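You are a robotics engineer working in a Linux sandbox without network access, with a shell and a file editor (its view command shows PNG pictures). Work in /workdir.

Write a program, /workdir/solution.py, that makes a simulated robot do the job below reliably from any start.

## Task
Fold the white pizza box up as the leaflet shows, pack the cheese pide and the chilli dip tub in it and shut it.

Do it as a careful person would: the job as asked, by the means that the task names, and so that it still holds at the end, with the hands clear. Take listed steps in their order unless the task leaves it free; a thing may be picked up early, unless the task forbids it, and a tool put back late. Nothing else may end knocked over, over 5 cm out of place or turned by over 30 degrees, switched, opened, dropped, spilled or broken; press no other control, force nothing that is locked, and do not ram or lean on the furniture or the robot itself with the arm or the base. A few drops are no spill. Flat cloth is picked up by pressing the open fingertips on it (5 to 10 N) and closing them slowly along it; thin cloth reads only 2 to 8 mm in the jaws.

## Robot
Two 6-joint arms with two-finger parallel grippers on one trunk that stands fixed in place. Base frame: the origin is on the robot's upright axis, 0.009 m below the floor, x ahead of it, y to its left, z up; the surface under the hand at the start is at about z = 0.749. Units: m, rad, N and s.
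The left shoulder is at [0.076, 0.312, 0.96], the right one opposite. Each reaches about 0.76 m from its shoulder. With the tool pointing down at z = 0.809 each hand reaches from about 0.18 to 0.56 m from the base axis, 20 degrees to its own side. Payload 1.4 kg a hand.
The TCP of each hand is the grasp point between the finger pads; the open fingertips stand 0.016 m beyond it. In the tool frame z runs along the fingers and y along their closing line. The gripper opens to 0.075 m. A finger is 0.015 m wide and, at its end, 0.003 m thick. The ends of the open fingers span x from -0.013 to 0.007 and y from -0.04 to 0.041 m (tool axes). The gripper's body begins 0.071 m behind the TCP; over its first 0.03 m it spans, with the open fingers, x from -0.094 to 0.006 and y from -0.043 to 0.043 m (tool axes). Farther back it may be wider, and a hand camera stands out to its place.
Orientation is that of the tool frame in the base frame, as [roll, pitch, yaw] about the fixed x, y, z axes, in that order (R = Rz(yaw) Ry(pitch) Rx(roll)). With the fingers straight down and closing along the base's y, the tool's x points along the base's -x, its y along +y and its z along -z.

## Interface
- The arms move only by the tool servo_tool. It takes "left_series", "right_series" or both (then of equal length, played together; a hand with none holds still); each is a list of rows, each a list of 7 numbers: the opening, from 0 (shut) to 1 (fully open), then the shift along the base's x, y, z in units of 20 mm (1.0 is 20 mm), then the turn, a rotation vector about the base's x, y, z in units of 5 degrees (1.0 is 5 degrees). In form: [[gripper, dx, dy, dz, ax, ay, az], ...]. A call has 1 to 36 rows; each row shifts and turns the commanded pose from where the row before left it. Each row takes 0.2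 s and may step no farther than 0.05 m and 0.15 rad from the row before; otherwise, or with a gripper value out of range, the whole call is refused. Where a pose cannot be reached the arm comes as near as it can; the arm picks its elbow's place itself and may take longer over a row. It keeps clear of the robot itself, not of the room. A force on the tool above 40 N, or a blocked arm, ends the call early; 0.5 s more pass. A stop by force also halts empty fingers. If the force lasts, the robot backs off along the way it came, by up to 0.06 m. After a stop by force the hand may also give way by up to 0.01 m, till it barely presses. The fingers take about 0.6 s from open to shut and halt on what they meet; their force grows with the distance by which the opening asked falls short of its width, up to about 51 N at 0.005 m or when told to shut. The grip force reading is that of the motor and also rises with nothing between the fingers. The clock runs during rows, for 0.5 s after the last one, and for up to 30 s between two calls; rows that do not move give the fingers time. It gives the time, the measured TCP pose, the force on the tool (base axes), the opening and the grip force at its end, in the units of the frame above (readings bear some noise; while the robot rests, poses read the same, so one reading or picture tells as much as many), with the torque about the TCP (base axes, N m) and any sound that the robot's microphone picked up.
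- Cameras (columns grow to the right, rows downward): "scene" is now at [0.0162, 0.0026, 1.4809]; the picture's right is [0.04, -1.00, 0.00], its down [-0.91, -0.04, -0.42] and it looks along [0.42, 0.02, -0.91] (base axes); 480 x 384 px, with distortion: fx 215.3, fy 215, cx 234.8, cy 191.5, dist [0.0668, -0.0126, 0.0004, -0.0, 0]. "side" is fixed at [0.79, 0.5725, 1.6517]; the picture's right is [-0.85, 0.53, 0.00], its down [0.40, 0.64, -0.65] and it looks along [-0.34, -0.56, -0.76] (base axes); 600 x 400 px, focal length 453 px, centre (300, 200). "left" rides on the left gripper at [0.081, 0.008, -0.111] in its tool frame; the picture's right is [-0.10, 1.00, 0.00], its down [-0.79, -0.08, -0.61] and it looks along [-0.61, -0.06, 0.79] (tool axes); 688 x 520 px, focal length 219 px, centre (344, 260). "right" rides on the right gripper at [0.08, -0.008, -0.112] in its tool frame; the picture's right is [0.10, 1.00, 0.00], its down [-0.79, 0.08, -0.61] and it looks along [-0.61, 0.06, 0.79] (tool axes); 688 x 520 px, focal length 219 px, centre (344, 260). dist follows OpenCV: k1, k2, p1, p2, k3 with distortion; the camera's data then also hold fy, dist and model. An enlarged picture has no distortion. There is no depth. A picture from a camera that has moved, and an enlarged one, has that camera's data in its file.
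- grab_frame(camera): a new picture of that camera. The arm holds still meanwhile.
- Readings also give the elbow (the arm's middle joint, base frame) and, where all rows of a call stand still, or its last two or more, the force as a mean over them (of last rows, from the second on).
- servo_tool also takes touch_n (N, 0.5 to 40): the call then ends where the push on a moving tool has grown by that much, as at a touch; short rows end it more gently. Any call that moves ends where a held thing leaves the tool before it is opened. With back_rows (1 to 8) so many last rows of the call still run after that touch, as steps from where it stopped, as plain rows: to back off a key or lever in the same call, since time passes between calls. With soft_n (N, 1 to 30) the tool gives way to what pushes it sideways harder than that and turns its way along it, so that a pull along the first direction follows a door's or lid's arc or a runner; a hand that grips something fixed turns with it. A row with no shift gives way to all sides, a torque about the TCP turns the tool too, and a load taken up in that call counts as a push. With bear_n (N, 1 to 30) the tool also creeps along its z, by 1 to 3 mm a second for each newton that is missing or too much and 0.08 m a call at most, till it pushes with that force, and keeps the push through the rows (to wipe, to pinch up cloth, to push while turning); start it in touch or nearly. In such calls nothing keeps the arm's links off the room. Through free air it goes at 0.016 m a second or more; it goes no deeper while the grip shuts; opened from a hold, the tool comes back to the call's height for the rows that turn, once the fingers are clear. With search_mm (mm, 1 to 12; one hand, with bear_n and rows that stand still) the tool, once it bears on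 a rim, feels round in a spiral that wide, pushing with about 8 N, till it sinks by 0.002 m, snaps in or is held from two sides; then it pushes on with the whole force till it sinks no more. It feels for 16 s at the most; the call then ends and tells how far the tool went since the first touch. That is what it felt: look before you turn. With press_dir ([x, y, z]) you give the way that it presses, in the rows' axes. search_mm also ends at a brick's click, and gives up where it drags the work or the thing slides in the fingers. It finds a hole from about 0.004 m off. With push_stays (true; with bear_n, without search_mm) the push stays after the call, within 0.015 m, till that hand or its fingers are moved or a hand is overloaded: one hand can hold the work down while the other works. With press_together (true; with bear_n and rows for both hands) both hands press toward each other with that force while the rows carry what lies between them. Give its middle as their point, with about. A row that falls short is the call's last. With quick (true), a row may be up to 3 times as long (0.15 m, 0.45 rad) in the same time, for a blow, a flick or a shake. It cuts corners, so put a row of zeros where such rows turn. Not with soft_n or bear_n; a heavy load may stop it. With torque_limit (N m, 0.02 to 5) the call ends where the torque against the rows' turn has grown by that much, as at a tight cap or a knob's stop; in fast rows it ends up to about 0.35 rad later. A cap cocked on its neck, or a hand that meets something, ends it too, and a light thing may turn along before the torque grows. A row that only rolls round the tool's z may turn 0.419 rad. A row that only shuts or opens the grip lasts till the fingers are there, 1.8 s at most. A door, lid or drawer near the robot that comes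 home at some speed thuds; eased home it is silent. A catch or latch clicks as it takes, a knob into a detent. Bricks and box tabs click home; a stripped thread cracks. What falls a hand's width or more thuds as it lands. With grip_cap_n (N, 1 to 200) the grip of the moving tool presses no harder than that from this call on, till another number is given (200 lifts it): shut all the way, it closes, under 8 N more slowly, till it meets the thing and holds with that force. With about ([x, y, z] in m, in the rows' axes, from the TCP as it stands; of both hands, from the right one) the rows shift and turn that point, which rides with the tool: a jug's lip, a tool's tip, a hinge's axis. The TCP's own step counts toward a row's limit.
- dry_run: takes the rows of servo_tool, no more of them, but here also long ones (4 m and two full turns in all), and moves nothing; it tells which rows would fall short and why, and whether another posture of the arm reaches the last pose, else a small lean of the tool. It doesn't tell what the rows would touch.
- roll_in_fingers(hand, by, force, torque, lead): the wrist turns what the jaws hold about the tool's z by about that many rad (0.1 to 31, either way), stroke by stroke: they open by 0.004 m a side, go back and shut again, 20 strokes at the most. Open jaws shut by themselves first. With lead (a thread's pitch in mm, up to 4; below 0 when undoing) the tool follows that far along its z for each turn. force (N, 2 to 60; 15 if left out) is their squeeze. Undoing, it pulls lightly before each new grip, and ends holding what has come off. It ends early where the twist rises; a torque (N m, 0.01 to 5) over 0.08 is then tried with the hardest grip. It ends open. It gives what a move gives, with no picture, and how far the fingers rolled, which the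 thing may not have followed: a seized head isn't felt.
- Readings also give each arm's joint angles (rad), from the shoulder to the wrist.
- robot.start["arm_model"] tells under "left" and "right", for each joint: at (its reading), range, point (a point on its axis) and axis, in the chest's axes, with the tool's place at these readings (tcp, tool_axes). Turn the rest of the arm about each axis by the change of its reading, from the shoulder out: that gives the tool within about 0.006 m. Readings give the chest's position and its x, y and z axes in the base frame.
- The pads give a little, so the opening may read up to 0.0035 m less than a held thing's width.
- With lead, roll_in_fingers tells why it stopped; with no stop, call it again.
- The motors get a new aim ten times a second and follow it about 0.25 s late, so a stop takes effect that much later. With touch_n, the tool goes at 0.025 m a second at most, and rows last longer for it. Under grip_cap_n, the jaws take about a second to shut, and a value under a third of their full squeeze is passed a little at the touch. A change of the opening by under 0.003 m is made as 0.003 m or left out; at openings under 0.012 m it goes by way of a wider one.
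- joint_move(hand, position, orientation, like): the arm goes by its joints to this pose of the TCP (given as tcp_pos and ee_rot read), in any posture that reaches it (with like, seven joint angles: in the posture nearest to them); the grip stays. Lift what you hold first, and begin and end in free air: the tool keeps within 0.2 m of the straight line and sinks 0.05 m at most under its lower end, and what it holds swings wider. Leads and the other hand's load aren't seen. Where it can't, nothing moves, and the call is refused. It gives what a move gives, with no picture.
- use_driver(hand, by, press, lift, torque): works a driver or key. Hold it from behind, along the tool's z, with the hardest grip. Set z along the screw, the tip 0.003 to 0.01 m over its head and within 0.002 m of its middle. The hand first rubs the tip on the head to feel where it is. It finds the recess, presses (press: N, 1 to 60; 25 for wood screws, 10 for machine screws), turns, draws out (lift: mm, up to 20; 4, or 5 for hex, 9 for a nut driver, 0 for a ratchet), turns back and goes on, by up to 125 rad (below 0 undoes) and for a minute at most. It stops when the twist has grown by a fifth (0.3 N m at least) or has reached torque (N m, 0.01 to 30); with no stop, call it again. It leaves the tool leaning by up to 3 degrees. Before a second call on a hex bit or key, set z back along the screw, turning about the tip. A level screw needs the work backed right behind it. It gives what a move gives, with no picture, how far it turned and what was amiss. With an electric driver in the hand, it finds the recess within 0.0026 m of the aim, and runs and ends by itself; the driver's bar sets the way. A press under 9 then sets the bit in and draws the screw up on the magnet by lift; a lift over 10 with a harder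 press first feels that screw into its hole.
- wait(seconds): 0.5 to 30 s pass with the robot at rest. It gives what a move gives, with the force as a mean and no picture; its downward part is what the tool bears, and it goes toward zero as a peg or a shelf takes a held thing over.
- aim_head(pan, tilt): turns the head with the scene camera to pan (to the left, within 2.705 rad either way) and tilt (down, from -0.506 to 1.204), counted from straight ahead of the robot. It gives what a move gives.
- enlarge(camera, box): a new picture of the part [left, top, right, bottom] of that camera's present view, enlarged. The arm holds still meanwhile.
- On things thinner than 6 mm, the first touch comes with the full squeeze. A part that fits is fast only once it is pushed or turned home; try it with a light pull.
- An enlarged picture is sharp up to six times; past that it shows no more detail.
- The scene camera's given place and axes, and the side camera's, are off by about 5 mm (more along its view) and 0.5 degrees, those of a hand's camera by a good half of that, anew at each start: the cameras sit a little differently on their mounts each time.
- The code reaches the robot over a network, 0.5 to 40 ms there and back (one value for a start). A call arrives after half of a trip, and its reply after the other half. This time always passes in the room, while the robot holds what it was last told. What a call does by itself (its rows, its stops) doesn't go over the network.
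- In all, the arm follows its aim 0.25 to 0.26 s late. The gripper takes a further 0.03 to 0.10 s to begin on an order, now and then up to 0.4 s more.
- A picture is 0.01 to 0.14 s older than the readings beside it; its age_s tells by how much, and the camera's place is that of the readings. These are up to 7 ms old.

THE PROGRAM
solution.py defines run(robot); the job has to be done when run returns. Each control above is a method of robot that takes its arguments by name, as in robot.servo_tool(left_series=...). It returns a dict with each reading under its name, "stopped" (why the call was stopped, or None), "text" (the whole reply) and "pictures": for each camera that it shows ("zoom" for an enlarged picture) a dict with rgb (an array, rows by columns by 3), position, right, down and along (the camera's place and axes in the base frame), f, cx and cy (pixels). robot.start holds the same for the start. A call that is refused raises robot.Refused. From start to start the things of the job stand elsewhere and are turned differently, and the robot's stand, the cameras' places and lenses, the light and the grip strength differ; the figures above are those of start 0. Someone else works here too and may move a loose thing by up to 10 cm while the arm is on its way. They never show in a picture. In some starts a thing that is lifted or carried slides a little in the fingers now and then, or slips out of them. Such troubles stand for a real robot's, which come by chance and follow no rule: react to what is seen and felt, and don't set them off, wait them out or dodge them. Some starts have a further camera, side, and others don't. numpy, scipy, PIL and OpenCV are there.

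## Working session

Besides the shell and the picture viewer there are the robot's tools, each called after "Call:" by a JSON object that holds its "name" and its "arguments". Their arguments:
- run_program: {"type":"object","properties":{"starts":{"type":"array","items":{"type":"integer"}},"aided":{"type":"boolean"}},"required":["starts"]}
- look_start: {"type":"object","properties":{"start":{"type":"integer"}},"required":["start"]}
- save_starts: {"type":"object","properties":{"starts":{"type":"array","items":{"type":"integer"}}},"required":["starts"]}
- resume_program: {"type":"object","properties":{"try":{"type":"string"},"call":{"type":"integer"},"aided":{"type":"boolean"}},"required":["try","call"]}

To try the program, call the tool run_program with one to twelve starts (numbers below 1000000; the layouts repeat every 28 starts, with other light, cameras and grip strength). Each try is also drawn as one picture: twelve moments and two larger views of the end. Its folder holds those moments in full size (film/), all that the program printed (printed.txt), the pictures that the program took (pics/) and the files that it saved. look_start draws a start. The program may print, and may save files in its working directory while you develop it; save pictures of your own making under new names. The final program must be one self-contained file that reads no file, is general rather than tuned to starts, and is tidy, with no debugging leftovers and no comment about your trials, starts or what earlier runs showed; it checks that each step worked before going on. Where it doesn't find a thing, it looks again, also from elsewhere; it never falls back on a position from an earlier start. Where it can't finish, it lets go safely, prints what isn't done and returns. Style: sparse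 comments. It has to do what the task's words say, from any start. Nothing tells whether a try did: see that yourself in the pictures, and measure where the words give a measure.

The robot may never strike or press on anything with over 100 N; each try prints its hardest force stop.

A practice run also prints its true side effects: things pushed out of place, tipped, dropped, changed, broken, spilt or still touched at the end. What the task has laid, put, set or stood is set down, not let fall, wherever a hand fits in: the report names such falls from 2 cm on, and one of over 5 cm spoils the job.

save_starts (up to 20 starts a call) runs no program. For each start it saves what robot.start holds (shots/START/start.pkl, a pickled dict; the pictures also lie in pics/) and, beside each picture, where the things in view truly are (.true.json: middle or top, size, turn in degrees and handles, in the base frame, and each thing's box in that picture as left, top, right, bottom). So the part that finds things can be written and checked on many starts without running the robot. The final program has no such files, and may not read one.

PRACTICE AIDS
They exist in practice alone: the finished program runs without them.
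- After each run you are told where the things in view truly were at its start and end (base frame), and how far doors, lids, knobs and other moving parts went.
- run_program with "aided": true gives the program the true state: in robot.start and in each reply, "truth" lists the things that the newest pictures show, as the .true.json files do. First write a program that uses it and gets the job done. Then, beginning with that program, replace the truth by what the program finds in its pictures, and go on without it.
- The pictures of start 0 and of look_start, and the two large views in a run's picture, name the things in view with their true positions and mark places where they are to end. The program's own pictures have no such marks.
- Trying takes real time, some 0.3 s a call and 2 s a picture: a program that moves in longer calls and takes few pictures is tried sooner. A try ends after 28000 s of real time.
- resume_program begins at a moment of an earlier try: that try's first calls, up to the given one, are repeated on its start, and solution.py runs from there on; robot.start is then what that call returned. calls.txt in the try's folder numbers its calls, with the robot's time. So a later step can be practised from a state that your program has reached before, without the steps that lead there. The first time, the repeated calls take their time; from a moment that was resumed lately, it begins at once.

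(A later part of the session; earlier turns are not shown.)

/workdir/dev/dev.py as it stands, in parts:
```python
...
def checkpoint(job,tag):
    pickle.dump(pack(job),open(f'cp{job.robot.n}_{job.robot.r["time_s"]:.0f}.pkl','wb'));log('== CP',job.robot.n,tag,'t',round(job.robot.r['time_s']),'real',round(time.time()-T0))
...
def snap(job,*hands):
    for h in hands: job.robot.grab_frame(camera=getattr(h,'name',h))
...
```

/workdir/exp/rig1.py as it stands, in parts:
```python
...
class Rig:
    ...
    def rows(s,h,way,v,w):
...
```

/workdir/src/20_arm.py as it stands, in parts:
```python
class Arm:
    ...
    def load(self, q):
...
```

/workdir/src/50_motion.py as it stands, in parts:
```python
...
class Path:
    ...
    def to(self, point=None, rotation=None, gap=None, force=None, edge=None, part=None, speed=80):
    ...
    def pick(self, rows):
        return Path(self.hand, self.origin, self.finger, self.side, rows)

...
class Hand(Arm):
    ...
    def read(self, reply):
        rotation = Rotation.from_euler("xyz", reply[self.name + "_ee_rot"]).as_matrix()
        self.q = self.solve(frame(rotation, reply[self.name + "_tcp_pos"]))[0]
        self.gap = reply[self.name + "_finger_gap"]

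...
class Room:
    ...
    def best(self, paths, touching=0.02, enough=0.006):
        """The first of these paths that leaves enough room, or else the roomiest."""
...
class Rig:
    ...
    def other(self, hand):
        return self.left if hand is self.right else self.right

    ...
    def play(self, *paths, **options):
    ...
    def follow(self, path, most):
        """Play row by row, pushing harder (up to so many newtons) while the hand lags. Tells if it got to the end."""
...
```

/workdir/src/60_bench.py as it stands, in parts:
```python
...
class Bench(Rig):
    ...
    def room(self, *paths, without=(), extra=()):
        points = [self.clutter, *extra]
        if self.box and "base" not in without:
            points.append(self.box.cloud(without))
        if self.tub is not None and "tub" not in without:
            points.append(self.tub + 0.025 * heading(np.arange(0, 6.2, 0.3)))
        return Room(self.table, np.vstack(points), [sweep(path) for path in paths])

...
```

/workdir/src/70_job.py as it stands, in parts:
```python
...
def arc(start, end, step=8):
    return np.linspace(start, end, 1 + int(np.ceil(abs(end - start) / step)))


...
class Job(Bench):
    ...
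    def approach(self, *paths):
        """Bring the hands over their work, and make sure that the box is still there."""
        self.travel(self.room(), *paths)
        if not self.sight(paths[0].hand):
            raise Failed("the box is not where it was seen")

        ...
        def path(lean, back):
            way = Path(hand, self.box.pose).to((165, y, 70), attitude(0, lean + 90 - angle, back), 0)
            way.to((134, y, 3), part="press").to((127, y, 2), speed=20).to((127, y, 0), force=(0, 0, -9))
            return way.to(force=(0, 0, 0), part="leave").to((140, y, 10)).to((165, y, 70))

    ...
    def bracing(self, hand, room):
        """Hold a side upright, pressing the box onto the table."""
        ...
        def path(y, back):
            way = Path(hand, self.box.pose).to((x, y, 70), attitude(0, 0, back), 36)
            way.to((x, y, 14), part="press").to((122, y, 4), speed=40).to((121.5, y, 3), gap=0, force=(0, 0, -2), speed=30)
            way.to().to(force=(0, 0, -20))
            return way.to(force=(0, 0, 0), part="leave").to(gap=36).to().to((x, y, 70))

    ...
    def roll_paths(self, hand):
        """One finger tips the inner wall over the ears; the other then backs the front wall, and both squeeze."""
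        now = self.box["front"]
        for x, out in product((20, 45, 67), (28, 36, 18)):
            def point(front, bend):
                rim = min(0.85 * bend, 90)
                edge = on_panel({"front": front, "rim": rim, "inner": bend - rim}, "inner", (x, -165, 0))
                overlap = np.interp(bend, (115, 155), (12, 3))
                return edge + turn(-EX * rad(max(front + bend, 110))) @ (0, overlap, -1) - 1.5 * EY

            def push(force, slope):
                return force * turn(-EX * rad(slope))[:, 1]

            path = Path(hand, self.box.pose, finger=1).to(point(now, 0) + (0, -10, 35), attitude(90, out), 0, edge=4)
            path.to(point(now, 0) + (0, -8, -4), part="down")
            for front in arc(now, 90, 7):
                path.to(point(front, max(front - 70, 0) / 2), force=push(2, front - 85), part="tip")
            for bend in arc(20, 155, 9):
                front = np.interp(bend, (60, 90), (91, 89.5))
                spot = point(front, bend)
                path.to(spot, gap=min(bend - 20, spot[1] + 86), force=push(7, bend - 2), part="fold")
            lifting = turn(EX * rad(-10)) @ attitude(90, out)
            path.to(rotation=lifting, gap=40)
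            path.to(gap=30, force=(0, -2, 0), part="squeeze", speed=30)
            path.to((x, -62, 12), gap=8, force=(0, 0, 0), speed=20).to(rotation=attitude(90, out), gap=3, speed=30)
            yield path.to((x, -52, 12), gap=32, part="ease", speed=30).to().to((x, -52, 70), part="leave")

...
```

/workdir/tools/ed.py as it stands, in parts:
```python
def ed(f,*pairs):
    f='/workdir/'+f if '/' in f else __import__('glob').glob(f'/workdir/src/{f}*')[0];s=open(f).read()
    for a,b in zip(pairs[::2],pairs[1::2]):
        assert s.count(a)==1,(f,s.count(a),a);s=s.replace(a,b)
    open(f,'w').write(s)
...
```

```bash
cd /workdir && cat src/40_vision.py src/60_bench.py dev/dev.py; for f in tools/build tools/rebuild tools/fk tools/lg tools/fine tools/ed.py tools/env.py; do echo "--- $f"; cat $f; done; ls runs | tail -8; ls dev
```

```text
class View:
    """A picture and the camera that took it."""

    def __init__(self, picture, correction=np.eye(4), gains=(1, 1, 1)):
        axes = turn(rotvec(np.array([picture["right"], picture["down"], picture["along"]]).T))
        self.given = frame(axes, picture["position"])
        self.pose = correction @ self.given
        self.focal = np.array([picture["f"], picture.get("fy", picture["f"])])
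        self.middle = np.array([picture["cx"], picture["cy"]])
        self.distortion = picture.get("dist", [0] * 5)
        self.rgb = cv2.GaussianBlur(np.asarray(picture["rgb"], np.float32), (0, 0), 0.7) * np.float32(gains) + 8
        r, g, b = self.rgb.transpose(2, 0, 1)
        greenness = 1 - np.maximum(r, b) / g
        self.green = ((greenness > 0.06) & (g > 1.15 * b) & (g > 30)).astype(np.float32)
        self.white = ((self.rgb.min(2) > 0.68 * self.rgb.max(2)) & (b > 85)) * (1 - self.green)
        self.paleness = np.log(b) - 2 * np.clip(greenness, 0, 0.25)

    @property
    def eye(self):
        return self.pose[:3, 3]

    def project(self, points):
        p = (points - self.eye) @ self.pose[:3, :3]
        xy = np.clip(p[..., :2] / np.maximum(p[..., 2:], 1e-3), -1.7, 1.7)
        r2 = dot(xy, xy)[..., None]
        k1, k2, _, _, k3 = self.distortion
        return self.middle + self.focal * xy * (1 + k1 * r2 + k2 * r2 ** 2 + k3 * r2 ** 3)

    def at(self, image, points):
        return sample(image, self.project(points))


def sample(image, pixels):
    grid = (pixels - 0.5).astype(np.float32).reshape(-1, pixels.shape[-2], 2)
    return cv2.remap(image, grid, None, cv2.INTER_LINEAR).reshape(pixels.shape[:-1] + image.shape[2:])


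def edge_profiles(view, box, offsets):
    """How sharply white card ends at these offsets (pixels) from each edge of the box's outline."""
    index, points, out = box.outline(view.eye)
    pixels = view.project(points)
    along = view.project(points + 0.001 * np.cross(out, box.frames[EDGE_OWNER[index], :3, 2])) - pixels
    normal = unit(along[:, ::-1] * [-1, 1])
    normal *= np.sign(dot(normal, view.project(points + 0.001 * out) - pixels))[:, None]
    n = normal[:, None]
    line = pixels[:, None] + n * offsets[:, None]
    inside = ((line > 5) & (line < np.array(view.white.shape[::-1]) - 5)).all(-1)
    step = sample(view.paleness, line - n) - sample(view.paleness, line + n)
    step *= sample(view.rgb[..., 2].copy(), line) / (sample(view.rgb[..., 2].copy(), line - 2.5 * n) + 1)
    return index, points, pixels, normal, step * inside * (sample(view.white, line - 2.5 * n) > 0.5)


Fit = namedtuple("Fit", "box information share count")


def fit_box(views, box, spread, free=(), reaches=(8, 5, 3, 2, 2)):
    """Lay the box's outline on the edges in the views. Spread: how far its pose may be off; free: panels to turn."""
    spreads = np.r_[spread, [rad(10) * (name in free) for name in NAMES]]
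    x, first = np.zeros(len(spreads)), box
    for reach in reaches:
        slopes, misses, owners, expected = [], [], [], []
        pivots = apply(box.frames, np.array([p.pivot for p in PANELS.values()]))
        axes = np.einsum("nij,nj->ni", box.frames[:, :3, :3], [p.axis for p in PANELS.values()])
        offsets = np.arange(-reach, reach + 0.01, 0.25)
        for view in views:
            index, points, pixels, normal, step = edge_profiles(view, box, offsets)
            best = (step * (1 - 0.3 * (offsets / reach) ** 2)).argmax(1)
            good = (step.max(1) > 0.08) & (abs(offsets[best]) < reach)
            pull = np.stack([dot(view.project(points + 1e-4 * e) - pixels, normal) for e in np.eye(3)], 1) / 1e-4
            swing = dot(np.cross(axes, points[:, None] - pivots), pull[:, None]) * CARRIED.T[EDGE_OWNER[index]]
            slopes.append(np.c_[pull, np.cross(points - box.centre, pull), swing][good])
            misses.append(offsets[best][good])
            owners.append(EDGE_OWNER[index][good])
            expected.append(EDGE_OWNER[index])
        slopes, misses, owners, expected = map(np.concatenate, (slopes, misses, owners, expected))
        J, change = slopes * spreads, np.zeros(len(x))
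        for scale in np.geomspace(reach, reach / 5, 5):
            trust = 1 / (1 + ((misses - J @ change) / scale) ** 2) / max(1, reach / 3) ** 2
            change = np.linalg.solve(J.T * trust @ J + np.eye(len(x)), J.T * trust @ misses - x)
        x += change
        moved = x * spreads
        box = Box(nudged(first.pose, moved), {name: first[name] + a for name, a in zip(NAMES, deg(moved[6:]))})
    count = np.bincount(owners[abs(misses - J @ change) < 1], minlength=len(NAMES))
    share = count / np.maximum(np.bincount(expected, minlength=len(NAMES)), 1)
    return Fit(box, slopes.T * trust @ slopes, dict(zip(NAMES, share)), count.sum())


class Plan:
    """A level square about a centre, as seen from above."""

    def __init__(self, view, centre, half, cell):
        self.centre, self.cell, self.count = np.array(centre), cell, int(half / cell)
        self.points = self.centre + self.patch(half)
        self.rgb, self.green, self.white = (view.at(image, self.points) for image in (view.rgb, view.green, view.white))

    def patch(self, half):
        n = int(half / self.cell)
        return self.cell * np.moveaxis(np.mgrid[-n:n + 1, -n:n + 1, :1], 0, -1)[:, :, 0]

    def at(self, image, points):
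        cells = np.clip(np.round((points - self.centre) / self.cell).astype(int) + self.count, 0, 2 * self.count)
        return image[cells[..., 0], cells[..., 1]]

    def distance_to(self, mask):
        outside, inside = (cv2.distanceTransform(m.astype(np.uint8), cv2.DIST_L2, 5) for m in (~mask, mask))
        return self.cell * (np.minimum(outside, 1e3) - np.minimum(inside, 1e3))

    def match(self, layers, yaws=(0,)):
        """The best sum of (image, template) pairs over all places and yaws: score and pose."""
        best = (-np.inf,)
        for yaw in yaws:
            score = 0
            for image, template in layers:
                spin = cv2.getRotationMatrix2D((len(template) // 2,) * 2, float(yaw), 1)
                template = cv2.warpAffine(np.float32(template), spin, template.shape)
                score += cv2.filter2D(np.float32(image), -1, template, borderType=cv2.BORDER_CONSTANT)
            best = max(best, (score.max(), np.unravel_index(score.argmax(), score.shape), yaw))
        return best[0], level(self.points[best[1]], rad(best[2]))


def mean_over(mask):
    return mask / mask.sum()


def covers(points, grow=0.0):
    return np.any([within(p.corners, points, grow) for p in PANELS.values()], axis=0)


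def whole_table(view, height):
    return Plan(view, (0.4, 0, height), 0.72, 0.004)


def find_blank(view, height):
    plan = whole_table(view, height)
    patch = plan.patch(0.33)
    card = covers(patch, 0.001)
    shape = np.where(plan.distance_to(card) < -0.025, 0.3, 2.0 * card - covers(patch, 0.025))
    return Box(plan.match([(plan.white - plan.green, shape)], range(0, 360, 4))[1])


def find_tub(plan):
    """The middle of the tub's lid, a red label in a white ring, if the plan shows it."""
    r, g, b = plan.rgb.transpose(2, 0, 1) + 1
    red = np.clip(4 * (r - g) / r - 0.6, 0, 1) * (g - b < 0.2 * r) * (r > 60)
    radius = norm(plan.patch(0.036), axis=-1)
    label, ring, around = (mean_over((radius >= a) & (radius < b)) for a, b in mm((0, 16), (17, 24), (25, 35)))
    score, pose = plan.match([(red, label - ring), (plan.white, ring - label - 0.2 * around), (plan.green, -label - ring)])
    return pose[:3, 3] if score > 0.6 else None


def white_balance(view, box):
    colours = view.at(view.rgb, box.cloud())[view.at(view.white, box.cloud()) > 0.9] - 8
    colour = np.median(colours, 0) if len(colours) > 50 else np.ones(3)
    return colour.mean() / colour


def best_move(view, box, moves, blur):
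    """The one of these moves after which the box's outline has card inside it and table outside it."""
    _, points, out = box.outline(view.eye)
    inner, outer = (apply(moves[:, None], (points + s * out)[::3]) for s in (-blur, blur))
    score = dot(view.at(view.white, inner), view.at(view.green, outer)) - view.at(view.green, inner).sum(-1)
    return Box(moves[score.argmax()] @ box.pose, box.angles)


def camera_turns(view, span):
    turns = turn(rad(list(product(np.linspace(-span, span, 7), repeat=3))))
    return frame(turns, view.eye - turns @ view.eye)


def slides(box, span, count):
    steps = np.linspace(-span, span, count)
    x, y, yaw = np.array(list(product(steps, steps, 5 * steps))).T
    return box.pose @ level(np.c_[x, y, 0 * x], yaw) @ inverse(box.pose)


def find_angle(views, box, name, angles):
    """The box with this panel at the angle that the views bear out best."""
    carried = CARRIED[NAMES.index(name)]

    def support(candidate):
        faces = np.vstack([apply(T, p) for T, p, moves in zip(candidate.frames, FACE_POINTS, carried) if moves])
        total = 0
        for view in views:
            index, *_, step = edge_profiles(view, candidate, np.arange(-1.5, 1.6, 0.75))
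            total += (np.clip(step.max(1) / 0.2, 0, 1) - 0.35)[carried[EDGE_OWNER[index]]].sum()
            total -= 0.5 * view.at(view.green, faces).sum()
        return total

    return max((box.folded({name: angle}) for angle in angles), key=support)


TUB_HEIGHT = 0.032
BLANK_MIDDLE = mm(0, 54, 0)


class Bench(Rig):
    """Keeps track of the things on the table."""

    def __init__(self, robot):
        super().__init__(robot)
        self.table = self.left.shoulder[2] - 0.22
        self.correction, self.gains = np.eye(4), (1, 1, 1)
        self.box = self.tub = self.wide = None
        self.clutter = np.zeros((1, 3))

    def room(self, *paths, without=(), extra=()):
        points = [self.clutter, *extra]
        if self.box and "base" not in without:
            points.append(self.box.cloud(without))
        if self.tub is not None and "tub" not in without:
            points.append(self.tub + 0.025 * heading(np.arange(0, 6.2, 0.3)))
        return Room(self.table, np.vstack(points), [sweep(path) for path in paths])

    def scene(self):
        self.wide = View(self.robot.grab_frame(camera="scene")["pictures"]["scene"], self.correction, self.gains)
        return self.wide

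    def close_up(self, points, border=12):
        pixels = self.wide.project(points)
        size = self.wide.white.shape[::-1]
        corners = np.clip([pixels.min(0) - border, pixels.max(0) + border], 0, size).astype(int)
        reply = self.robot.enlarge(camera="scene", box=corners.ravel().tolist())
        return View(reply["pictures"]["zoom"], self.correction, self.gains)

    def hand_view(self, hand):
        self.call("wait", seconds=0.5)
        view = View(self.robot.grab_frame(camera=hand.name)["pictures"][hand.name], gains=hand.gains)
        view.pose = hand.true_pose(hand.q) @ hand.mount @ twist(hand.errors[16:])
        return view

    def first_look(self):
        """Find the flat blank, which then serves as the gauge for the table and the head's camera."""
        self.park(self.room())
        for pan in (0, 0.3, -0.3):
            self.call("aim_head", pan=pan, tilt=1.1)
            view = self.scene()
            fit = fit_box([view], find_blank(view, self.table), [0.02] * 3 + [0, 0, 0.1], reaches=(4, 3, 2, 2))
            if fit.count > 220:
                break
        else:
            raise Failed("the flat box is not in sight")
        self.gains = white_balance(view, fit.box)
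        seen = fit_box([self.close_up(fit.box.cloud())], fit.box, [0.01] * 3 + [0.008, 0.008, 0.03]).box
        self.box = Box(level(seen.centre, seen.yaw))
        self.correction = self.box.pose @ inverse(seen.pose)
        self.table = self.box.centre[2]

    def look(self, **ranges):
        """With the hands away, find the box again, and the angles of the panels named."""
        self.park(self.room())
        ranges = {name.replace("_", " "): span for name, span in ranges.items()}
        box = self.box
        for attempt in range(3):
            if attempt:
                box = best_move(self.scene(), self.box, slides(self.box, 0.07 * attempt, 23), 0.008)
            view = self.close_up(np.r_[box.cloud(), box.folded({name: span[0] for name, span in ranges.items()}).cloud()])
            box = best_move(view, box, slides(box, 0.028, 15), 0.004)
            box = fit_box([view], box, [0.01, 0.01, 0, 0, 0, 0.05], reaches=(5, 3, 2)).box
            for name, (low, high) in ranges.items():
                box = find_angle([view], box, name, np.arange(low, high, 2.0))
            fit = fit_box([view], box, [0.01, 0.01, 0, 0, 0, 0.05], [n for n in NAMES if box[n] > 10], (3, 2, 2))
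            if fit.count > 0.6 * len(fit.box.outline(view.eye)[0]):
                self.box = fit.box
                compare(self, fit, view)  #dev
                return
        raise Failed("the box is not in sight")

    def survey(self):
        """Map the free table, the things that stand on it, and the tub."""
        view = self.scene()
        self.tub = find_tub(whole_table(view, self.table + TUB_HEIGHT))
        self.plan = plan = whole_table(view, self.table)
        flat = plan.points.reshape(-1, 3)
        card = np.isfinite(self.box.depths(view.eye, flat).min(0)).reshape(plan.green.shape)
        free = (plan.green > 0.5) | (plan.distance_to(card) < 0.012)
        if self.tub is not None:
            free |= norm(np.cross(unit(plan.points - view.eye), self.tub - 0.016 * EZ - view.eye), axis=-1) < 0.042
        free = cv2.medianBlur(free.astype(np.uint8), 5)
        labels = cv2.connectedComponents(free)[1]
        cloth = (labels == plan.at(labels, self.box.centre)) & (plan.distance_to(plan.green > 0.5) < -0.005)
        hull = cv2.convexHull(cv2.findNonZero(cloth.astype(np.uint8)))
        self.overhang = plan.distance_to(cv2.fillConvexPoly(0 * free, hull, 1) > 0)
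        taken = (free == 0) & (self.overhang < -0.025) & (plan.points[..., 0] > 0.2)
        self.space = plan.distance_to(taken)
        self.clutter = np.r_[[np.zeros(3)], plan.points[taken] + np.outer(np.where(self.space[taken] < -0.02, 0.028, 0.007), EZ)]

    def sight(self, hand):
        """Look at the box with a hand's camera and learn from it how the arm truly stands."""
        view = self.hand_view(hand)
        known = len(hand.sightings) > 5
        guess = best_move(view, self.box, camera_turns(view, 7), 0.008)
        near = fit_box([view], self.box, [0.005] * 3 + [0.02] * 3, reaches=(6, 4, 3, 2, 2))
        far = fit_box([view], guess, [0.02] * 3 + [0.1] * 3, reaches=(12, 8, 5, 3, 2, 2))
        fit = far if far.count > (1.3 if known else 1) * near.count else near
        moved = norm(apply(self.box.pose @ inverse(fit.box.pose), hand.tip()) - hand.tip())
        log("    sight", hand.name, fit.count, round(moved * 1000, 1))  #dev
        if fit.count < 80 or moved > (0.008 if known else 0.04):
            return False
        if not hand.sightings:
            hand.gains = white_balance(view, fit.box)
        doubt = inverse(fit.information[:6, :6] + 100 * np.eye(6)) + np.diag([0.0004] * 3 + [0.002] * 3) ** 2
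        hand.sightings.append((hand.q, hand.mount, inverse(view.pose) @ fit.box.pose,
                               self.box.pose, np.linalg.cholesky(inverse(doubt)).T))
        hand.calibrate()
        return True

    def calibrate(self):
        stances = [((90, -40, 110), 0, 0, 10), ((150, -40, 70), 0, 45, 0), ((130, -90, 60), 0, 10, 25),
                   ((40, -90, 70), 90, 0, 0), ((90, -20, 90), 90, 25, 15), ((120, 0, 70), 140, 10, 10),
                   ((20, -40, 60), 45, 15, 10), ((60, -30, 70), -45, 10, 20), ((130, -60, 60), -20, 0, 0),
                   ((90, 30, 130), 30, 30, 35)]
        for hand in self.hands:
            if len(hand.sightings) > 6:
                continue
            middle = np.clip(apply(self.box.pose, BLANK_MIDDLE), [0.42, -0.06, 0], [0.44, 0.06, 1])
            for point, spin, out, back in stances:
                room = self.room()
                self.travel(room, room.best(Path(hand, level(middle, rad(-90))).to(point, attitude(spin, out + a, back + b), OPEN)
                                            for a, b in ((0, 0), (10, 10), (0, -15), (20, 20), (20, -20), (-20, 0))))
                self.sight(hand)
            self.park(self.room())
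            if len(hand.sightings) <= 6:
                hand.sightings = []
                raise Failed("the %s hand's camera does not find the box" % hand.name)


import pickle,os,time,traceback,json,glob
np.set_printoptions(precision=3,suppress=True,linewidth=200)
LOG=open('log.txt','w');FINE=open('fine.txt','w')
def log(*a): print(*a,file=LOG,flush=True);print(*a,file=FINE,flush=True)
TRUE={'front wall':'front','wall top':'rim','inner wall':'inner','back wall':'back','right lid wing':'right wing','left lid wing':'left wing','lid flap':'flap'}
def short(n): return ''.join(w[0] for w in n.split()).upper().replace('E','') if ' ' in n else n
class Spy:
    def __init__(s,robot): s.robot=robot;s.start=robot.start;s.Refused=robot.Refused;s.n=0;s.T={};s.note(s.start)
    def note(s,r):
        s.fresh=set()
        if 'time_s' in r: s.r=r
        for t in r.get('truth') or []:
            n=t['name'].replace('white pizza box ','');s.T[TRUE.get(n,n)]=t;s.fresh.add(TRUE.get(n,n))
    def __getattr__(s,n):
        def f(**k):
            s.n+=1;r=getattr(s.robot,n)(**k);s.note(r)
            extra=[l for l in r['text'].split('\n') if l and not l.startswith(('left_','right_','chest','head','time_s','left joints allow','right joints allow','stops so'))]
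            if extra and n=='servo_tool': log('   !!',s.n,' | '.join(extra)[:260])
            return r
        return f
def state(job):
    T=job.robot.T;b=T.get('white pizza box')
    if not b: return ''
    was=job.__dict__.setdefault('shown',{});a=''
    for n in NAMES:
        if n in T and abs(T[n]['now']-was.get(n,0))>1.9: was[n]=T[n]['now'];a+=f" {short(n)}={T[n]['now']:.0f}"
    p=np.r_[np.array(b['centre'])*1000,b['yaw'],b['tilt']]
    if abs(p-was.setdefault('box',p)).max()>1.9: a+=f" box+{(p-was['box']).round().astype(int)}";was['box']=p
    return a
def trace(job,paths,i=None):
    out=[]
    for p in paths:
        h=p.hand;r=p.rows[-1 if i is None else min(i,len(p.rows)-1)];M=p.origin[:3,:3]*[p.side,1,1]
        at=(apply(h.pose(),[MM*r.edge,-p.side*p.finger*h.gap/2,FINGERTIP])-p.origin[:3,3])@M/MM
        I=lambda v:' '.join(str(int(x)) for x in np.round(v))
        out.append(f"{h.name[0]}.{r.part} ({I(at)}) e({I(at-r.point)}) F({I(h.force()@M)})"+(f" g{h.gap*1000:.0f}" if abs(h.gap/MM-r.gap)>1 else ''))
    if i is None: log('    ',*out,state(job))
    else:
        keep=dict(job.__dict__.get('shown',{}));print('       ',i,*out,state(job),file=FINE);job.shown=keep
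def compare(job,fit,view):
    T=job.robot.T;b=fit.box;t=T.get('white pizza box')
    log('   look',job.robot.n,f"{fit.count}/{len(b.outline(view.eye)[0])}",(b.centre[:2]*1000).round(),round(deg(b.yaw)),((b.centre-t['centre'])[:2]*1000).round() if t else '',*[f"{short(n)}={b[n]:.0f}"+(f"/{T[n]['now']:.0f}" if n in T else '') for n in NAMES if b[n]>10 or T.get(n,{}).get('now',0)>5])
def pack(job):
    d={k:v for k,v in job.__dict__.items() if k not in('robot','hands','left','right')}
    for k,v in d.items():
        if isinstance(v,(Box,View,Plan)): d[k]=('obj',type(v).__name__,v.__dict__)
    return d,[h.__dict__ for h in job.hands],job.robot.n,job.robot.r['time_s']
def unpack(robot,f):
    d,H,n,_=pickle.load(open(f,'rb'));job=Job.__new__(Job);job.robot=robot;robot.n=n
    def make(c,dd): o=object.__new__(globals()[c]);o.__dict__.update(dd);return o
    for k,v in d.items(): setattr(job,k,make(*v[1:]) if isinstance(v,tuple) and len(v)==3 and isinstance(v[0],str) else v)
    job.left,job.right=job.hands=[make('Hand',h) for h in H];return job
def checkpoint(job,tag):
    pickle.dump(pack(job),open(f'cp{job.robot.n}_{job.robot.r["time_s"]:.0f}.pkl','wb'));log('== CP',job.robot.n,tag,'t',round(job.robot.r['time_s']),'real',round(time.time()-T0))
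T0=time.time()
def oops():
    import sys;e=sys.exc_info()[1];log('ERROR',repr(e),[(f.name,f.lineno) for f in traceback.extract_tb(e.__traceback__)[2:]])
def run(robot):
    robot=Spy(robot);t=robot.start['time_s']
    if t>1:
        def d(f):
            _,H,_,tt=pickle.load(open(f,'rb'));return abs(tt-t)*.01+sum(norm(h['q']-np.delete(robot.start[h['name']+'_joint angles'],2)) for h in H)
        f=min([f for f in glob.glob('/workdir/runs/*/cp*.pkl') if abs(float(f[:-4].split('_')[-1])-t)<1.5],key=d);log('resume',f);job=unpack(robot,f)
    else: job=Job(robot)
    try: script(job,t>1)
    except Exception: oops()
def snap(job,*hands):
    for h in hands: job.robot.grab_frame(camera=getattr(h,'name',h))
TRIED=[]
def numbered(paths):
    TRIED.clear()
    for i,p in enumerate(paths): p.number=i;TRIED.append(p);yield p
def why(room,touching,n=6):
    for p in TRIED[::max(1,len(TRIED)//n)|1]:
        rows=p.rows[::-2];q,push,g,m=p.pick(rows).solve();c,r,h=p.hand.balls(q,g);b=np.maximum(c-p.hand.shoulder-mm(90,0,-75),0);big=9*(h<=touching)
        D=dict(things=room.tree.query(c)[0]-r-.002+big,table=c[...,2]-room.table-r-.002+big,plate=np.hypot(b[...,0],b[...,2])-r-.016)
        if room.arms: D['arm']=np.min([t.query(c)[0]-r-s-.024 for t,s in room.arms],0)
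        w=lambda d:np.unravel_index(d.argmin(),d.shape)
        log('  why',p.number,p.hand.name,*(['reach',round(m.min(),2),rows[m.argmin()].part,q[m.argmin()].round(2)] if m.min()<.1 else []),*[f"{k} {d.min()*1000:.0f} {rows[w(d)[0]].part} h{h[w(d)[1]]*1000:.0f}" for k,d in D.items() if d.min()<.004])
--- tools/build
#!/bin/bash
# dev build: sources + dev shim + script from stdin
cd /workdir; cat src/*.py dev/dev.py - > solution.py; python3 -c "compile(open('solution.py').read(),'s','exec')"
--- tools/rebuild
#!/bin/bash
cd /workdir; sed -n '/^def script/,$p' solution.py > /tmp/script.py; tools/build < /tmp/script.py
--- tools/fk
#!/bin/bash
cd /workdir; python3 tools/fake.py "$@"; grep -E "plan|why|ERR|CP|REACH" /tmp/fk/log.txt | tr -s ' \n' ' ' | sed 's/ why/\n why/g'; echo
--- tools/lg
#!/bin/bash
# lg [pattern-to-drop] : logs of the newest run call
n=$(ls /workdir/runs|tail -1|cut -d_ -f1)
for d in /workdir/runs/${n}_*; do echo "#### $(basename $d)"; grep -Ev "${1:-^$}" $d/log.txt | sed 's/  */ /g' | cut -c1-${2:-200}; done
--- tools/fine
#!/bin/bash
d=$(ls -d /workdir/runs/*${2}|tail -1); grep -Ev "plan|${1:-^$}" $d/fine.txt | sed 's/  */ /g' | cut -c1-170
--- tools/ed.py
def ed(f,*pairs):
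    f='/workdir/'+f if '/' in f else __import__('glob').glob(f'/workdir/src/{f}*')[0];s=open(f).read()
    for a,b in zip(pairs[::2],pairs[1::2]):
        assert s.count(a)==1,(f,s.count(a),a);s=s.replace(a,b)
    open(f,'w').write(s)
def cut(f,a,b,new):
    f=__import__('glob').glob(f'/workdir/src/{f}*')[0];s=open(f).read();assert s.count(a)==1,(s.count(a),a);i=s.index(a);j=s.index(b,i+1) if b else len(s)
    open(f,'w').write(s[:i]+new+s[j:])
--- tools/env.py
import pickle,json,glob,time,sys,os
for f in sorted(glob.glob('/workdir/src/*.py')): exec(compile(open(f).read(),f,'exec'))
np.set_printoptions(precision=2,suppress=True,linewidth=170)
def truth(s):
    T={}
    for f in glob.glob(f'/workdir/shots/{s}/pics/*.true.json'):
        for t in json.load(open(f))['things']: T[t['name']]=t
    return T
def start(s): return pickle.load(open(f'/workdir/shots/{s}/start.pkl','rb'))
def pic(f):
    p=json.load(open(f[:-4]+'.json'));p['rgb']=cv2.imread(f)[...,::-1].copy();return p
def draw(view,box,k=2):
    im=cv2.resize((view.rgb-8).clip(0,255).astype(np.uint8),None,fx=k,fy=k)
    for u in view.project(box.outline(view.eye)[1])*k: cv2.circle(im,tuple(int(x) for x in u),1,(255,0,0),-1)
    return im
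def save(ims,cols=2,f='/workdir/pics/m0.png'):
    h=max(i.shape[0] for i in ims);w=max(i.shape[1] for i in ims);M=np.zeros((h*-(-len(ims)//cols),w*cols,3),np.uint8)
    for k,i in enumerate(ims): M[k//cols*h:,k%cols*w:][:i.shape[0],:i.shape[1]]=i
    cv2.imwrite(f,M[...,::-1])
def loadjob(f):
    os.makedirs('/tmp/fk',exist_ok=True);f=os.path.abspath(glob.glob(f)[0]);os.chdir('/tmp/fk');exec(open('/workdir/dev/dev.py').read(),globals());os.chdir('/workdir')
    class R:
        def grab_frame(s,camera): return {'pictures':{camera:s.p}}
        def enlarge(s,camera,box): return {'pictures':{'zoom':s.p}}
    return unpack(R(),f)
027_start25
028_start25
029_start25
030_start25
031_start25
032_start25
033_start25
034_start25
dev.py
```

```bash
cd /workdir && tools/fine; sed -n '/^def script/,$p' solution.py; ls runs/034_start25 runs/034_start25/pics; cat runs/034_start25/printed.txt | tail -20; cat tools/fake.py
```

```text
resume /workdir/runs/030_start25/cp295_603.pkl
 sight left 222 1.3
 l.down (19 -157 47) e(-1 1 1) F(0 0 -1) r.press (120 11 3) e(-1 3 0) F(0 0 -20) g2 RS=90
 l.tip (17 -68 85) e(-3 3 1) F(0 2 0) front=90 rim=5 inner=4
 0 l.fold (18 -61 83) e(-2 5 1) F(0 3 0) rim=11 inner=8 RF=93
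 1 l.fold (18 -59 83) e(-2 2 1) F(0 5 -2) rim=12 inner=10 RF=102 LF=93
 2 l.fold (18 -55 83) e(-2 1 3) F(0 4 -3) rim=15 inner=12 RF=108 LF=94
 3 l.fold (18 -52 82) e(-2 -1 5) F(-1 4 -5) rim=18 inner=13 RF=110 LF=95 box+[ 2 0 0 -1 0]
 3 l.fold (18 -49 80) e(-2 3 3) F(0 5 -4) rim=24 inner=13 RF=112 LF=95 box+[ 2 0 0 -1 0]
 4 l.fold (18 -44 78) e(-2 3 5) F(-1 4 -5) rim=28 inner=13 RF=113 LF=96 box+[ 3 0 0 -1 0]
 5 l.fold (18 -39 74) e(-2 5 4) F(0 3 -6) rim=38 inner=13 RF=114 LF=98 box+[ 3 0 0 -1 0]
 6 l.fold (17 -35 70) e(-3 6 6) F(0 2 -6) rim=46 inner=14 RF=113 LS=80 LF=100 box+[ 3 0 0 -2 0]
 6 l.fold (17 -33 67) e(-3 8 2) F(0 2 -5) rim=51 inner=14 RF=113 LS=80 LF=101 box+[ 3 0 0 -2 0]
 7 l.fold (17 -31 64) e(-3 8 4) F(0 1 -6) rim=56 inner=13 RF=110 LS=82 LF=102 box+[ 3 0 0 -2 0]
 8 l.fold (15 -30 60) e(-5 8 5) F(0 0 -6) rim=64 inner=13 RF=106 LS=84 LF=103 box+[ 3 0 0 -2 0]
 8 l.fold (16 -29 57) e(-4 9 2) F(1 -1 -6) rim=68 inner=13 RF=104 LS=84 LF=104 box+[ 3 0 0 -2 0]
 9 l.fold (15 -30 52) e(-5 7 2) F(1 -2 -6) g48 rim=78 inner=12 LS=87 LF=103 box+[ 3 0 0 -2 0]
 10 l.fold (14 -34 44) e(-6 3 0) F(1 -3 -5) g48 front=86 rim=95 inner=12 LS=91 LF=96 box+[ 3 0 0 -2 0]
 11 l.fold (14 -34 43) e(-6 3 4) F(0 -3 -7) front=86 rim=95 inner=13 LS=91 LF=96 box+[ 3 0 0 -2 0]
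 11 l.fold (13 -34 43) e(-7 3 4) F(1 -4 -8) front=86 rim=94 inner=16 LS=91 LF=95 box+[ 3 0 0 -1 0]
 11 l.fold (13 -34 40) e(-7 3 1) F(1 -6 -9) front=86 rim=93 inner=23 LS=92 LF=94 box+[ 3 0 0 -1 0]
 11 l.fold (12 -35 37) e(-8 3 -2) F(2 -6 -9) front=86 rim=92 inner=30 LS=92 LF=93 box+[ 3 0 0 -1 0]
 12 l.fold (13 -47 23) e(-7 -9 -11) F(3 -7 -5) front=88 rim=98 inner=58 LS=91 box+[ 2 0 0 -1 0]
 13 l.fold (14 -49 22) e(-6 -10 -7) F(2 -6 -4) g48 front=89 rim=98 inner=60 LS=91 box+[ 2 0 0 -1 0]
 14 l.fold (15 -50 21) e(-5 -9 -2) F(1 -4 -4) front=89 rim=98 inner=60 LS=91 box+[ 2 0 0 -1 0]
 15 l.fold (15 -46 21) e(-5 -3 3) F(0 -3 -3) front=88 rim=97 inner=56 LS=91
 16 l.fold (15 -46 20) e(-5 1 7) F(-1 -3 -4) front=88 rim=97 inner=56 LS=91
 16 l.fold (15 -49 18) e(-5 -1 5) F(0 -4 -4) front=89 rim=98 inner=60 LS=91
 17 l.fold (15 -50 17) e(-5 -2 4) F(0 -5 -3) front=89 rim=98 inner=60 LS=91
 18 l.fold (15 -49 17) e(-5 -2 4) F(0 -5 -3) g39 front=89 rim=98 inner=60 LS=91
 18 l.fold (15 -49 17) e(-5 -1 5) F(0 -5 -4) g39 front=89 rim=98 inner=60 LS=91
 18 l.fold (14 -49 17) e(-6 -1 4) F(0 -6 -4) g39 front=89 rim=98 inner=60 LS=91
 18 l.fold (14 -49 17) e(-6 -2 5) F(0 -7 -4) g39 front=89 rim=98 inner=60 LS=91
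 18 l.fold (13 -49 18) e(-7 -2 5) F(1 -8 -5) g39 front=89 rim=97 inner=61 LS=91
 18 l.fold (11 -53 18) e(-9 -5 5) F(1 -9 -5) g39 front=89 rim=97 inner=61 LS=91 box+[-4 1 0 1 0]
 l.fold (11 -53 18) e(-9 -5 5) F(1 -9 -5) g39 front=89 rim=97 inner=61 LS=91 box+[-4 1 0 1 0]
 l.squeeze (17 -68 21) e(-3 -6 9) F(-2 2 -5) g9 front=90 rim=69 inner=111
 l.ease (12 -45 19) e(-8 7 7) F(0 0 -2) front=87 rim=72 inner=74 LS=88
 l.leave (18 -52 65) e(-2 0 -5) F(1 0 2) front=53 rim=57 inner=55 LS=84 LF=88
 r.leave (123 6 67) e(0 -2 -3) F(0 0 2) RS=87
 look 339 221/344 [358. -82.] -99 [-3. -1.] front=97/53 rim=91/57 inner=91/55 RS=86/87 RF=92/90 RB=92/93 LS=93/84 LF=89/88 LB=85/89
== CP 339 rolled t 658 real 79
def script(job,resumed):
    job.roll_front()
    checkpoint(job,'rolled')
    if job.robot.T['inner']['now']>80:
        job.raise_wall('back',55)
        checkpoint(job,'back')
runs/034_start25:
calls.txt
cp339_658.pkl
film
film.png
fine.txt
log.txt
pics
printed.txt
solution.py

runs/034_start25/pics:
354_zoom.json
354_zoom.png
357_left.json
357_left.png
393_left.json
393_left.png
397_left.json
397_left.png
399_zoom.json
399_zoom.png
"""offline dry run: fake.py START [checkpoint]  (perfect tracking, drawn pictures, no physics)"""
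import sys,os,pickle,json,glob
os.makedirs('/tmp/fk',exist_ok=True);cp=os.path.abspath(sys.argv[2]) if sys.argv[2:] else None;os.chdir('/tmp/fk');exec(compile(open('/workdir/solution.py').read(),'/workdir/solution.py','exec'))
n=int(sys.argv[1]);st=pickle.load(open(f'/workdir/shots/{n}/start.pkl','rb'));T={t['name']:t for f in glob.glob(f'/workdir/shots/{n}/pics/*.true.json') for t in json.load(open(f))['things']}
class Fake:
    Refused=KeyError
    def __init__(s):
        s.start=st;s.H={h:Hand(st,h) for h in('left','right')};s.r=dict(st);b=T['white pizza box'];s.box=Box(level(np.array(b['centre'])-[0,0,.0015],rad(b['yaw'])));s.tub=np.array(T['chilli dip tub']['centre'])+[0,0,.016]
    def servo_tool(s,**k):
        for h,H in s.H.items():
            rows=k.get(h+'_series') or [];assert len(rows)<=36;P=H.chain(H.q)[0]
            for r in np.array(rows):
                assert norm(r[1:4])<=2.5 and norm(r[4:])<=1.71;P=nudged(P,np.r_[r[1:4]*.02,r[4:]*rad(5)]);H.q,m=H.solve(P);s.r[h+'_finger_gap']=r[0]*.075
                if m<0: log('REACH',h,H.q)
            s.r[h+'_tcp_pos']=P[:3,3];s.r[h+'_ee_rot']=Rotation.from_matrix(P[:3,:3]).as_euler('xyz');s.r['time_s']+=.25+.1*len(rows)
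        return dict(s.r)
    def draw(s,p,P=None):
        p={k:v for k,v in p.items() if k not in('dist','fy')}
        if P is not None: p.update(right=P[:3,0],down=P[:3,1],along=P[:3,2],position=P[:3,3])
        v=View(p);im=np.zeros_like(p['rgb']);im[:]=(90,130,70);fill=lambda X,c:cv2.fillPoly(im,[np.int32((v.project(X)-.5)*16)],c,8,4)
        for F,pn in zip(s.box.frames,PANELS.values()): fill(apply(F,np.vstack([np.linspace(a,b,9) for a,b in zip(pn.corners,np.roll(pn.corners,-1,0))])+[0,0,.0015]),(220,)*3)
        for r,c in((.0245,(230,)*3),(.0165,(200,40,30))): fill(s.tub+r*heading(np.arange(0,6.2,.2)),c)
        return {**p,'rgb':im}
    def grab_frame(s,camera):
        H=s.H.get(camera);return {**s.r,'pictures':{camera:s.draw(st['pictures'][camera],H and H.true_pose(H.q)@H.mount)}}
    def enlarge(s,camera,box):
        p=dict(st['pictures'][camera]);k=min(480/(box[2]-box[0]),384/(box[3]-box[1]));p.update(f=p['f']*k,cx=(p['cx']-box[0])*k,cy=(p['cy']-box[1])*k);return {**s.r,'pictures':{'zoom':s.draw(p)}}
    def __getattr__(s,n): return lambda **k:dict(s.r)
f=Fake()
if cp:
    job=unpack(Spy(f),cp);f.box=job.box;f.tub=np.zeros(3) if job.tub is None else job.tub
    for h in job.hands: f.H[h.name].q=h.aim;f.H[h.name].errors=h.errors;f.r[h.name+'_finger_gap']=h.opening
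    Job.sight=lambda s,h:True
    def look(s,**r): s.park(s.room());s.box=s.box.folded({k.replace('_',' '):48 if k in('front','rim') else np.clip(92,*v) for k,v in r.items()})
    Job.look=look
    def pb(s): s.box=Box(level(np.r_[eval(os.environ.get("P",".38,0")),s.table],rad(float(os.environ.get("YAW",0))-90)))
    Job.place_blank=pb
    try: script(job,True)
    except Exception: oops()
else: run(f)
```

```bash
cd /workdir && python3 - <<'E'
import json,glob
T={}
for f in glob.glob('shots/25/pics/*.true.json'):
    for t in json.load(open(f))['things']: T[t['name']]=t
for k,t in T.items():
    if any(w in k for w in('inner','top','front wall','lid','back wall')) or k=='white pizza box': print(json.dumps(t))
exec(open('tools/ed.py').read())
ed('70','for bend in arc(20, 155, 9):','for bend in arc(20, 140, 9):','''            path.to(rotation=lifting, gap=40)
            path.to(gap=30, force=(0, -2, 0), part="squeeze", speed=30)
''','''            path.to((x, -49, 17), lifting, 34, force=(0, -3, -3), part="squeeze", speed=40)
''')
E
tools/build <<'E'
def script(job,resumed):
    self=job
    work = self.room(without=["front"]).best(p for pair in zip(*map(self.roll_paths, self.hands)) for p in pair)
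    hold = self.bracing(self.other(work.hand), self.room(work))
    self.approach(work, hold)
    self.play(work["down"], hold["press"], grip_cap_n=40)
    self.play(work["tip"])
    self.follow(work["fold"], 16)
    checkpoint(job,'folded')
    sq=work['squeeze'];k=[i for i,r in enumerate(sq.rows) if r.gap<=34.01][0]
    p=sq.pick(sq.rows[:k+1]);self.play(p)
    x=p.rows[-1].point[0];R=work['fold'].rows[0].rotation
    def go(*a,opt={},**k):
        n=len(p.rows);p.to(*a,**k);job.shown={};self.play(p.pick(p.rows[n:]),**opt)
    for g in (24,18,15,12):
        go((x,-73+g-1,14),gap=g,force=(0,0,-2))
    snap(self,work.hand)
    go((x,-63,14),R,gap=0,force=(0,0,-2),opt=dict(grip_cap_n=14));go();go()
    go(force=(0,0,-10));go(force=(0,0,-18));snap(self,work.hand)
    go(force=(0,0,0));go(gap=18);go(gap=30);snap(self,work.hand)
E
```

```text
{"name": "white pizza box", "centre": [0.47, -0.112, 0.747], "size": [0.243, 0.143, 0.003], "yaw": -96.0, "tilt": 0, "foot_top_z": [0.746, 0.749], "box": [209, 247, 346, 303]}
{"name": "white pizza box inner wall", "centre": [0.325, -0.097, 0.747], "handles": [[0.311, -0.096, 0.747]], "moves": "turns", "axis": [0.1, 0.99, 0.0], "pivot": [0.347, -0.1, 0.747], "now": 0.0, "shut_open": [90.0, 0.0], "box": [189, 194, 343, 223]}
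{"name": "white pizza box wall top", "centre": [0.35, -0.1, 0.747], "moves": "turns", "axis": [0.1, 0.99, 0.0], "pivot": [0.354, -0.1, 0.747], "now": -0.0, "shut_open": [90.0, 0.0], "box": [199, 222, 343, 227]}
{"name": "white pizza box front wall", "centre": [0.376, -0.103, 0.747], "moves": "turns", "axis": [0.1, 0.99, 0.0], "pivot": [0.398, -0.105, 0.747], "now": -0.0, "shut_open": [90.0, 0.0], "box": [197, 224, 346, 249]}
{"name": "white pizza box back wall", "centre": [0.563, -0.122, 0.747], "moves": "turns", "axis": [-0.1, -0.99, 0.0], "pivot": [0.541, -0.12, 0.747], "now": -0.0, "shut_open": [90.0, 0.0], "box": [294, 302, 346, 316]}
{"name": "white pizza box right lid wing", "centre": [0.641, -0.265, 0.747], "handles": [[0.65, -0.278, 0.747]], "moves": "turns", "axis": [-0.99, 0.1, 0.0], "pivot": [0.64, -0.247, 0.747], "now": 0.0, "shut_open": [90.0, 0.0]}
```

Call:
{"name": "resume_program", "arguments": {"try": "030_start25", "call": 295, "aided": true}}

```text
start 25: the program ran to its end; ended at 653 s after 44 calls; force stops 0; side effects: st box is still touched; st box right side is still touched; picture: runs/035_start25/film.png
truly, at the start (base frame, m): white pizza box middle [0.47, -0.112, 0.747], turned -96.0 degrees; cheese pide middle [0.39, 0.215, 0.763], turned -36.0 degrees; white pizza box inside top [0.471, -0.112, 0.749], turned -96.0 degrees; chilli dip tub middle [0.371, -0.325, 0.762], turned -95.0 degrees; white pizza box right front ear middle [0.359, -0.246, 0.747], turned to -0.0 degrees (shut 90.0, open 0.0); white pizza box left front ear middle [0.388, 0.041, 0.747], turned to -0.0 degrees (shut 90.0, open 0.0); white pizza box inner wall middle [0.325, -0.097, 0.747], turned to 0.0 degrees (shut 90.0, open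 0.0); white pizza box right side middle [0.455, -0.256, 0.747], turned to 0.0 degrees (shut 90.0, open 0.0); white pizza box wall top middle [0.35, -0.1, 0.747], turned to -0.0 degrees (shut 90.0, open 0.0); white pizza box front wall middle [0.376, -0.103, 0.747], turned to -0.0 degrees (shut 90.0, open 0.0); white pizza box left side middle [0.484, 0.031, 0.747], turned to 0.0 degrees (shut 90.0, open 0.0); pide board middle [0.39, 0.215, 0.749], turned -124.0 degrees; white pizza box right back ear middle [0.548, -0.265, 0.747], turned to 0.0 degrees (shut 90.0, open 0.0); white pizza box back wall middle [0.563, -0.122, 0.747], turned to -0.0 degrees (shut 90.0, open 0.0); white pizza box left back ear middle [0.578, 0.021, 0.747], turned to 0.0 degrees (shut 90.0, open 0.0); white pizza box right lid wing middle [0.641, -0.265, 0.747], turned to 0.0 degrees (shut 90.0, open 0.0)
truly, at the end (base frame, m): white pizza box middle [0.364, -0.082, 0.747], turned -99.0 degrees; cheese pide middle [0.39, 0.215, 0.763], turned -36.0 degrees; white pizza box inside top [0.366, -0.083, 0.749], turned -99.0 degrees; chilli dip tub middle [0.41, -0.376, 0.762], turned -96.0 degrees; white pizza box right side middle [0.344, -0.202, 0.77], turned to 90.0 degrees (shut 90.0, open 0.0); white pizza box front wall middle [0.293, -0.071, 0.77], turned to 89.5 degrees (shut 90.0, open 0.0); white pizza box inner wall middle [0.3, -0.072, 0.771], turned to 99.5 degrees (shut 90.0, open 0.0); white pizza box wall top middle [0.297, -0.071, 0.793], turned to 79.5 degrees (shut 90.0, open 0.0); white pizza box right back ear middle [0.415, -0.188, 0.77], turned to 92.6 degrees (shut 90.0, open 0.0); white pizza box left front ear middle [0.312, 0.021, 0.77], turned to 89.6 degrees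 (shut 90.0, open 0.0); white pizza box right front ear middle [0.282, -0.163, 0.77], turned to 89.6 degrees (shut 90.0, open 0.0); white pizza box left side middle [0.384, 0.038, 0.77], turned to 88.8 degrees (shut 90.0, open 0.0); white pizza box back wall middle [0.457, -0.098, 0.747], turned to 0.0 degrees (shut 90.0, open 0.0); white pizza box left back ear middle [0.448, 0.002, 0.77], turned to 89.1 degrees (shut 90.0, open 0.0); white pizza box right lid wing middle [0.526, -0.245, 0.747], turned to 0.8 degrees (shut 90.0, open 0.0); white pizza box lid middle [0.545, -0.112, 0.747], turned to -0.0 degrees (shut 90.0, open 0.0)
truly, parts that move: white pizza box right front ear turns from 90 (shut) to 0 (open) degrees: -0 at the start, -0 to 113.6 on the way, 89.6 at the end; white pizza box left front ear turns from 90 (shut) to 0 (open) degrees: -0 at the start, -0 to 103.3 on the way, 89.6 at the end; white pizza box inner wall turns from 90 (shut) to 0 (open) degrees: 0 at the start, 0 to 109.9 on the way, 99.5 at the end; white pizza box right side turns from 90 (shut) to 0 (open) degrees: 0 at the start, 0 to 90 on the way, 90 at the end; white pizza box wall top turns from 90 (shut) to 0 (open) degrees: -0 at the start, -0 to 97.4 on the way, 79.5 at the end; white pizza box front wall turns from 90 (shut) to 0 (open) degrees: -0 at the start, -0 to 91.6 on the way, 89.5 at the end; white pizza box left side turns from 90 (shut) to 0 (open) degrees: 0 at the start, 0 to 91.6 on the way, 88.8 at the end; white pizza box right back ear turns from 90 (shut) to 0 (open) degrees: 0 at the start, 0 to 92.6 on the way, 92.6 at the end
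```

```bash
cd /workdir && tools/lg plan
```

```text
#### 035_start25
resume /workdir/runs/030_start25/cp295_603.pkl
 sight left 218 0.8
 l.down (19 -156 48) e(-1 2 1) F(0 0 0) r.press (120 10 3) e(-1 2 0) F(0 0 -20) g2 RS=90
 l.tip (17 -68 86) e(-3 4 2) F(0 2 0) front=90 rim=5 inner=4
 l.fold (15 -50 20) e(-5 -9 -1) F(1 -4 -3) front=89 rim=97 inner=60 LS=92
== CP 322 folded t 637 real 49
 l.squeeze (16 -51 20) e(-4 -2 3) F(1 -3 -3) inner=58
 !! 324 stopped in row 1 (left hand): the held thing left the tool; the commanded pose is now the measured one
 l.squeeze (18 -52 20) e(-2 -2 6) F(0 0 -3) front=90 rim=85 inner=74 RS=90 RF=90 RB=93 LS=89 LF=91 LB=89
 l.squeeze (17 -55 21) e(-3 1 7) F(-1 0 -4) g20 front=91 rim=78 inner=86 RS=90 RF=92 RB=93 LS=89 LF=92 LB=89
 l.squeeze (17 -58 21) e(-3 1 7) F(-1 0 -4) g18 front=91 rim=72 inner=98 RS=90 RF=92 RB=93 LS=89 LF=92 LB=89
 l.squeeze (17 -62 22) e(-3 0 8) F(-1 0 -4) g13 front=91 rim=68 inner=110 RS=90 RF=91 RB=93 LS=89 LF=91 LB=89
 l.squeeze (17 -64 23) e(-3 -1 9) F(-1 2 -7) g10 front=90 rim=69 inner=110 RS=90 RF=90 RB=93 LS=88 LF=90 LB=89
 l.squeeze (17 -64 23) e(-3 -1 9) F(-1 2 -7) g10 front=90 rim=69 inner=110 RS=90 RF=90 RB=93 LS=88 LF=90 LB=89
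 l.squeeze (17 -64 23) e(-3 -1 9) F(-1 2 -7) g10 front=90 rim=69 inner=110 RS=90 RF=90 RB=93 LS=88 LF=90 LB=89
 l.squeeze (15 -63 24) e(-5 0 10) F(-1 2 -15) g10 front=90 rim=69 inner=110 RS=90 RF=90 RB=93 LS=88 LF=90 LB=89
 !! 334 heard: click, click
 l.squeeze (17 -63 11) e(-3 0 -3) F(1 0 -17) g9 front=90 rim=80 inner=101 RS=90 RF=90 RB=93 LS=89 LF=90 LB=89
 l.squeeze (20 -64 9) e(0 -1 -5) F(1 0 1) g9 front=90 rim=80 inner=101 RS=90 RF=90 RB=93 LS=89 LF=90 LB=89
 l.squeeze (21 -61 11) e(1 2 -3) F(0 0 1) front=90 rim=80 inner=100 RS=90 RF=90 RB=93 LS=89 LF=90 LB=89
 l.squeeze (22 -62 10) e(2 1 -4) F(0 0 1) front=90 rim=80 inner=100 RS=90 RF=90 RB=93 LS=89 LF=90 LB=89
```

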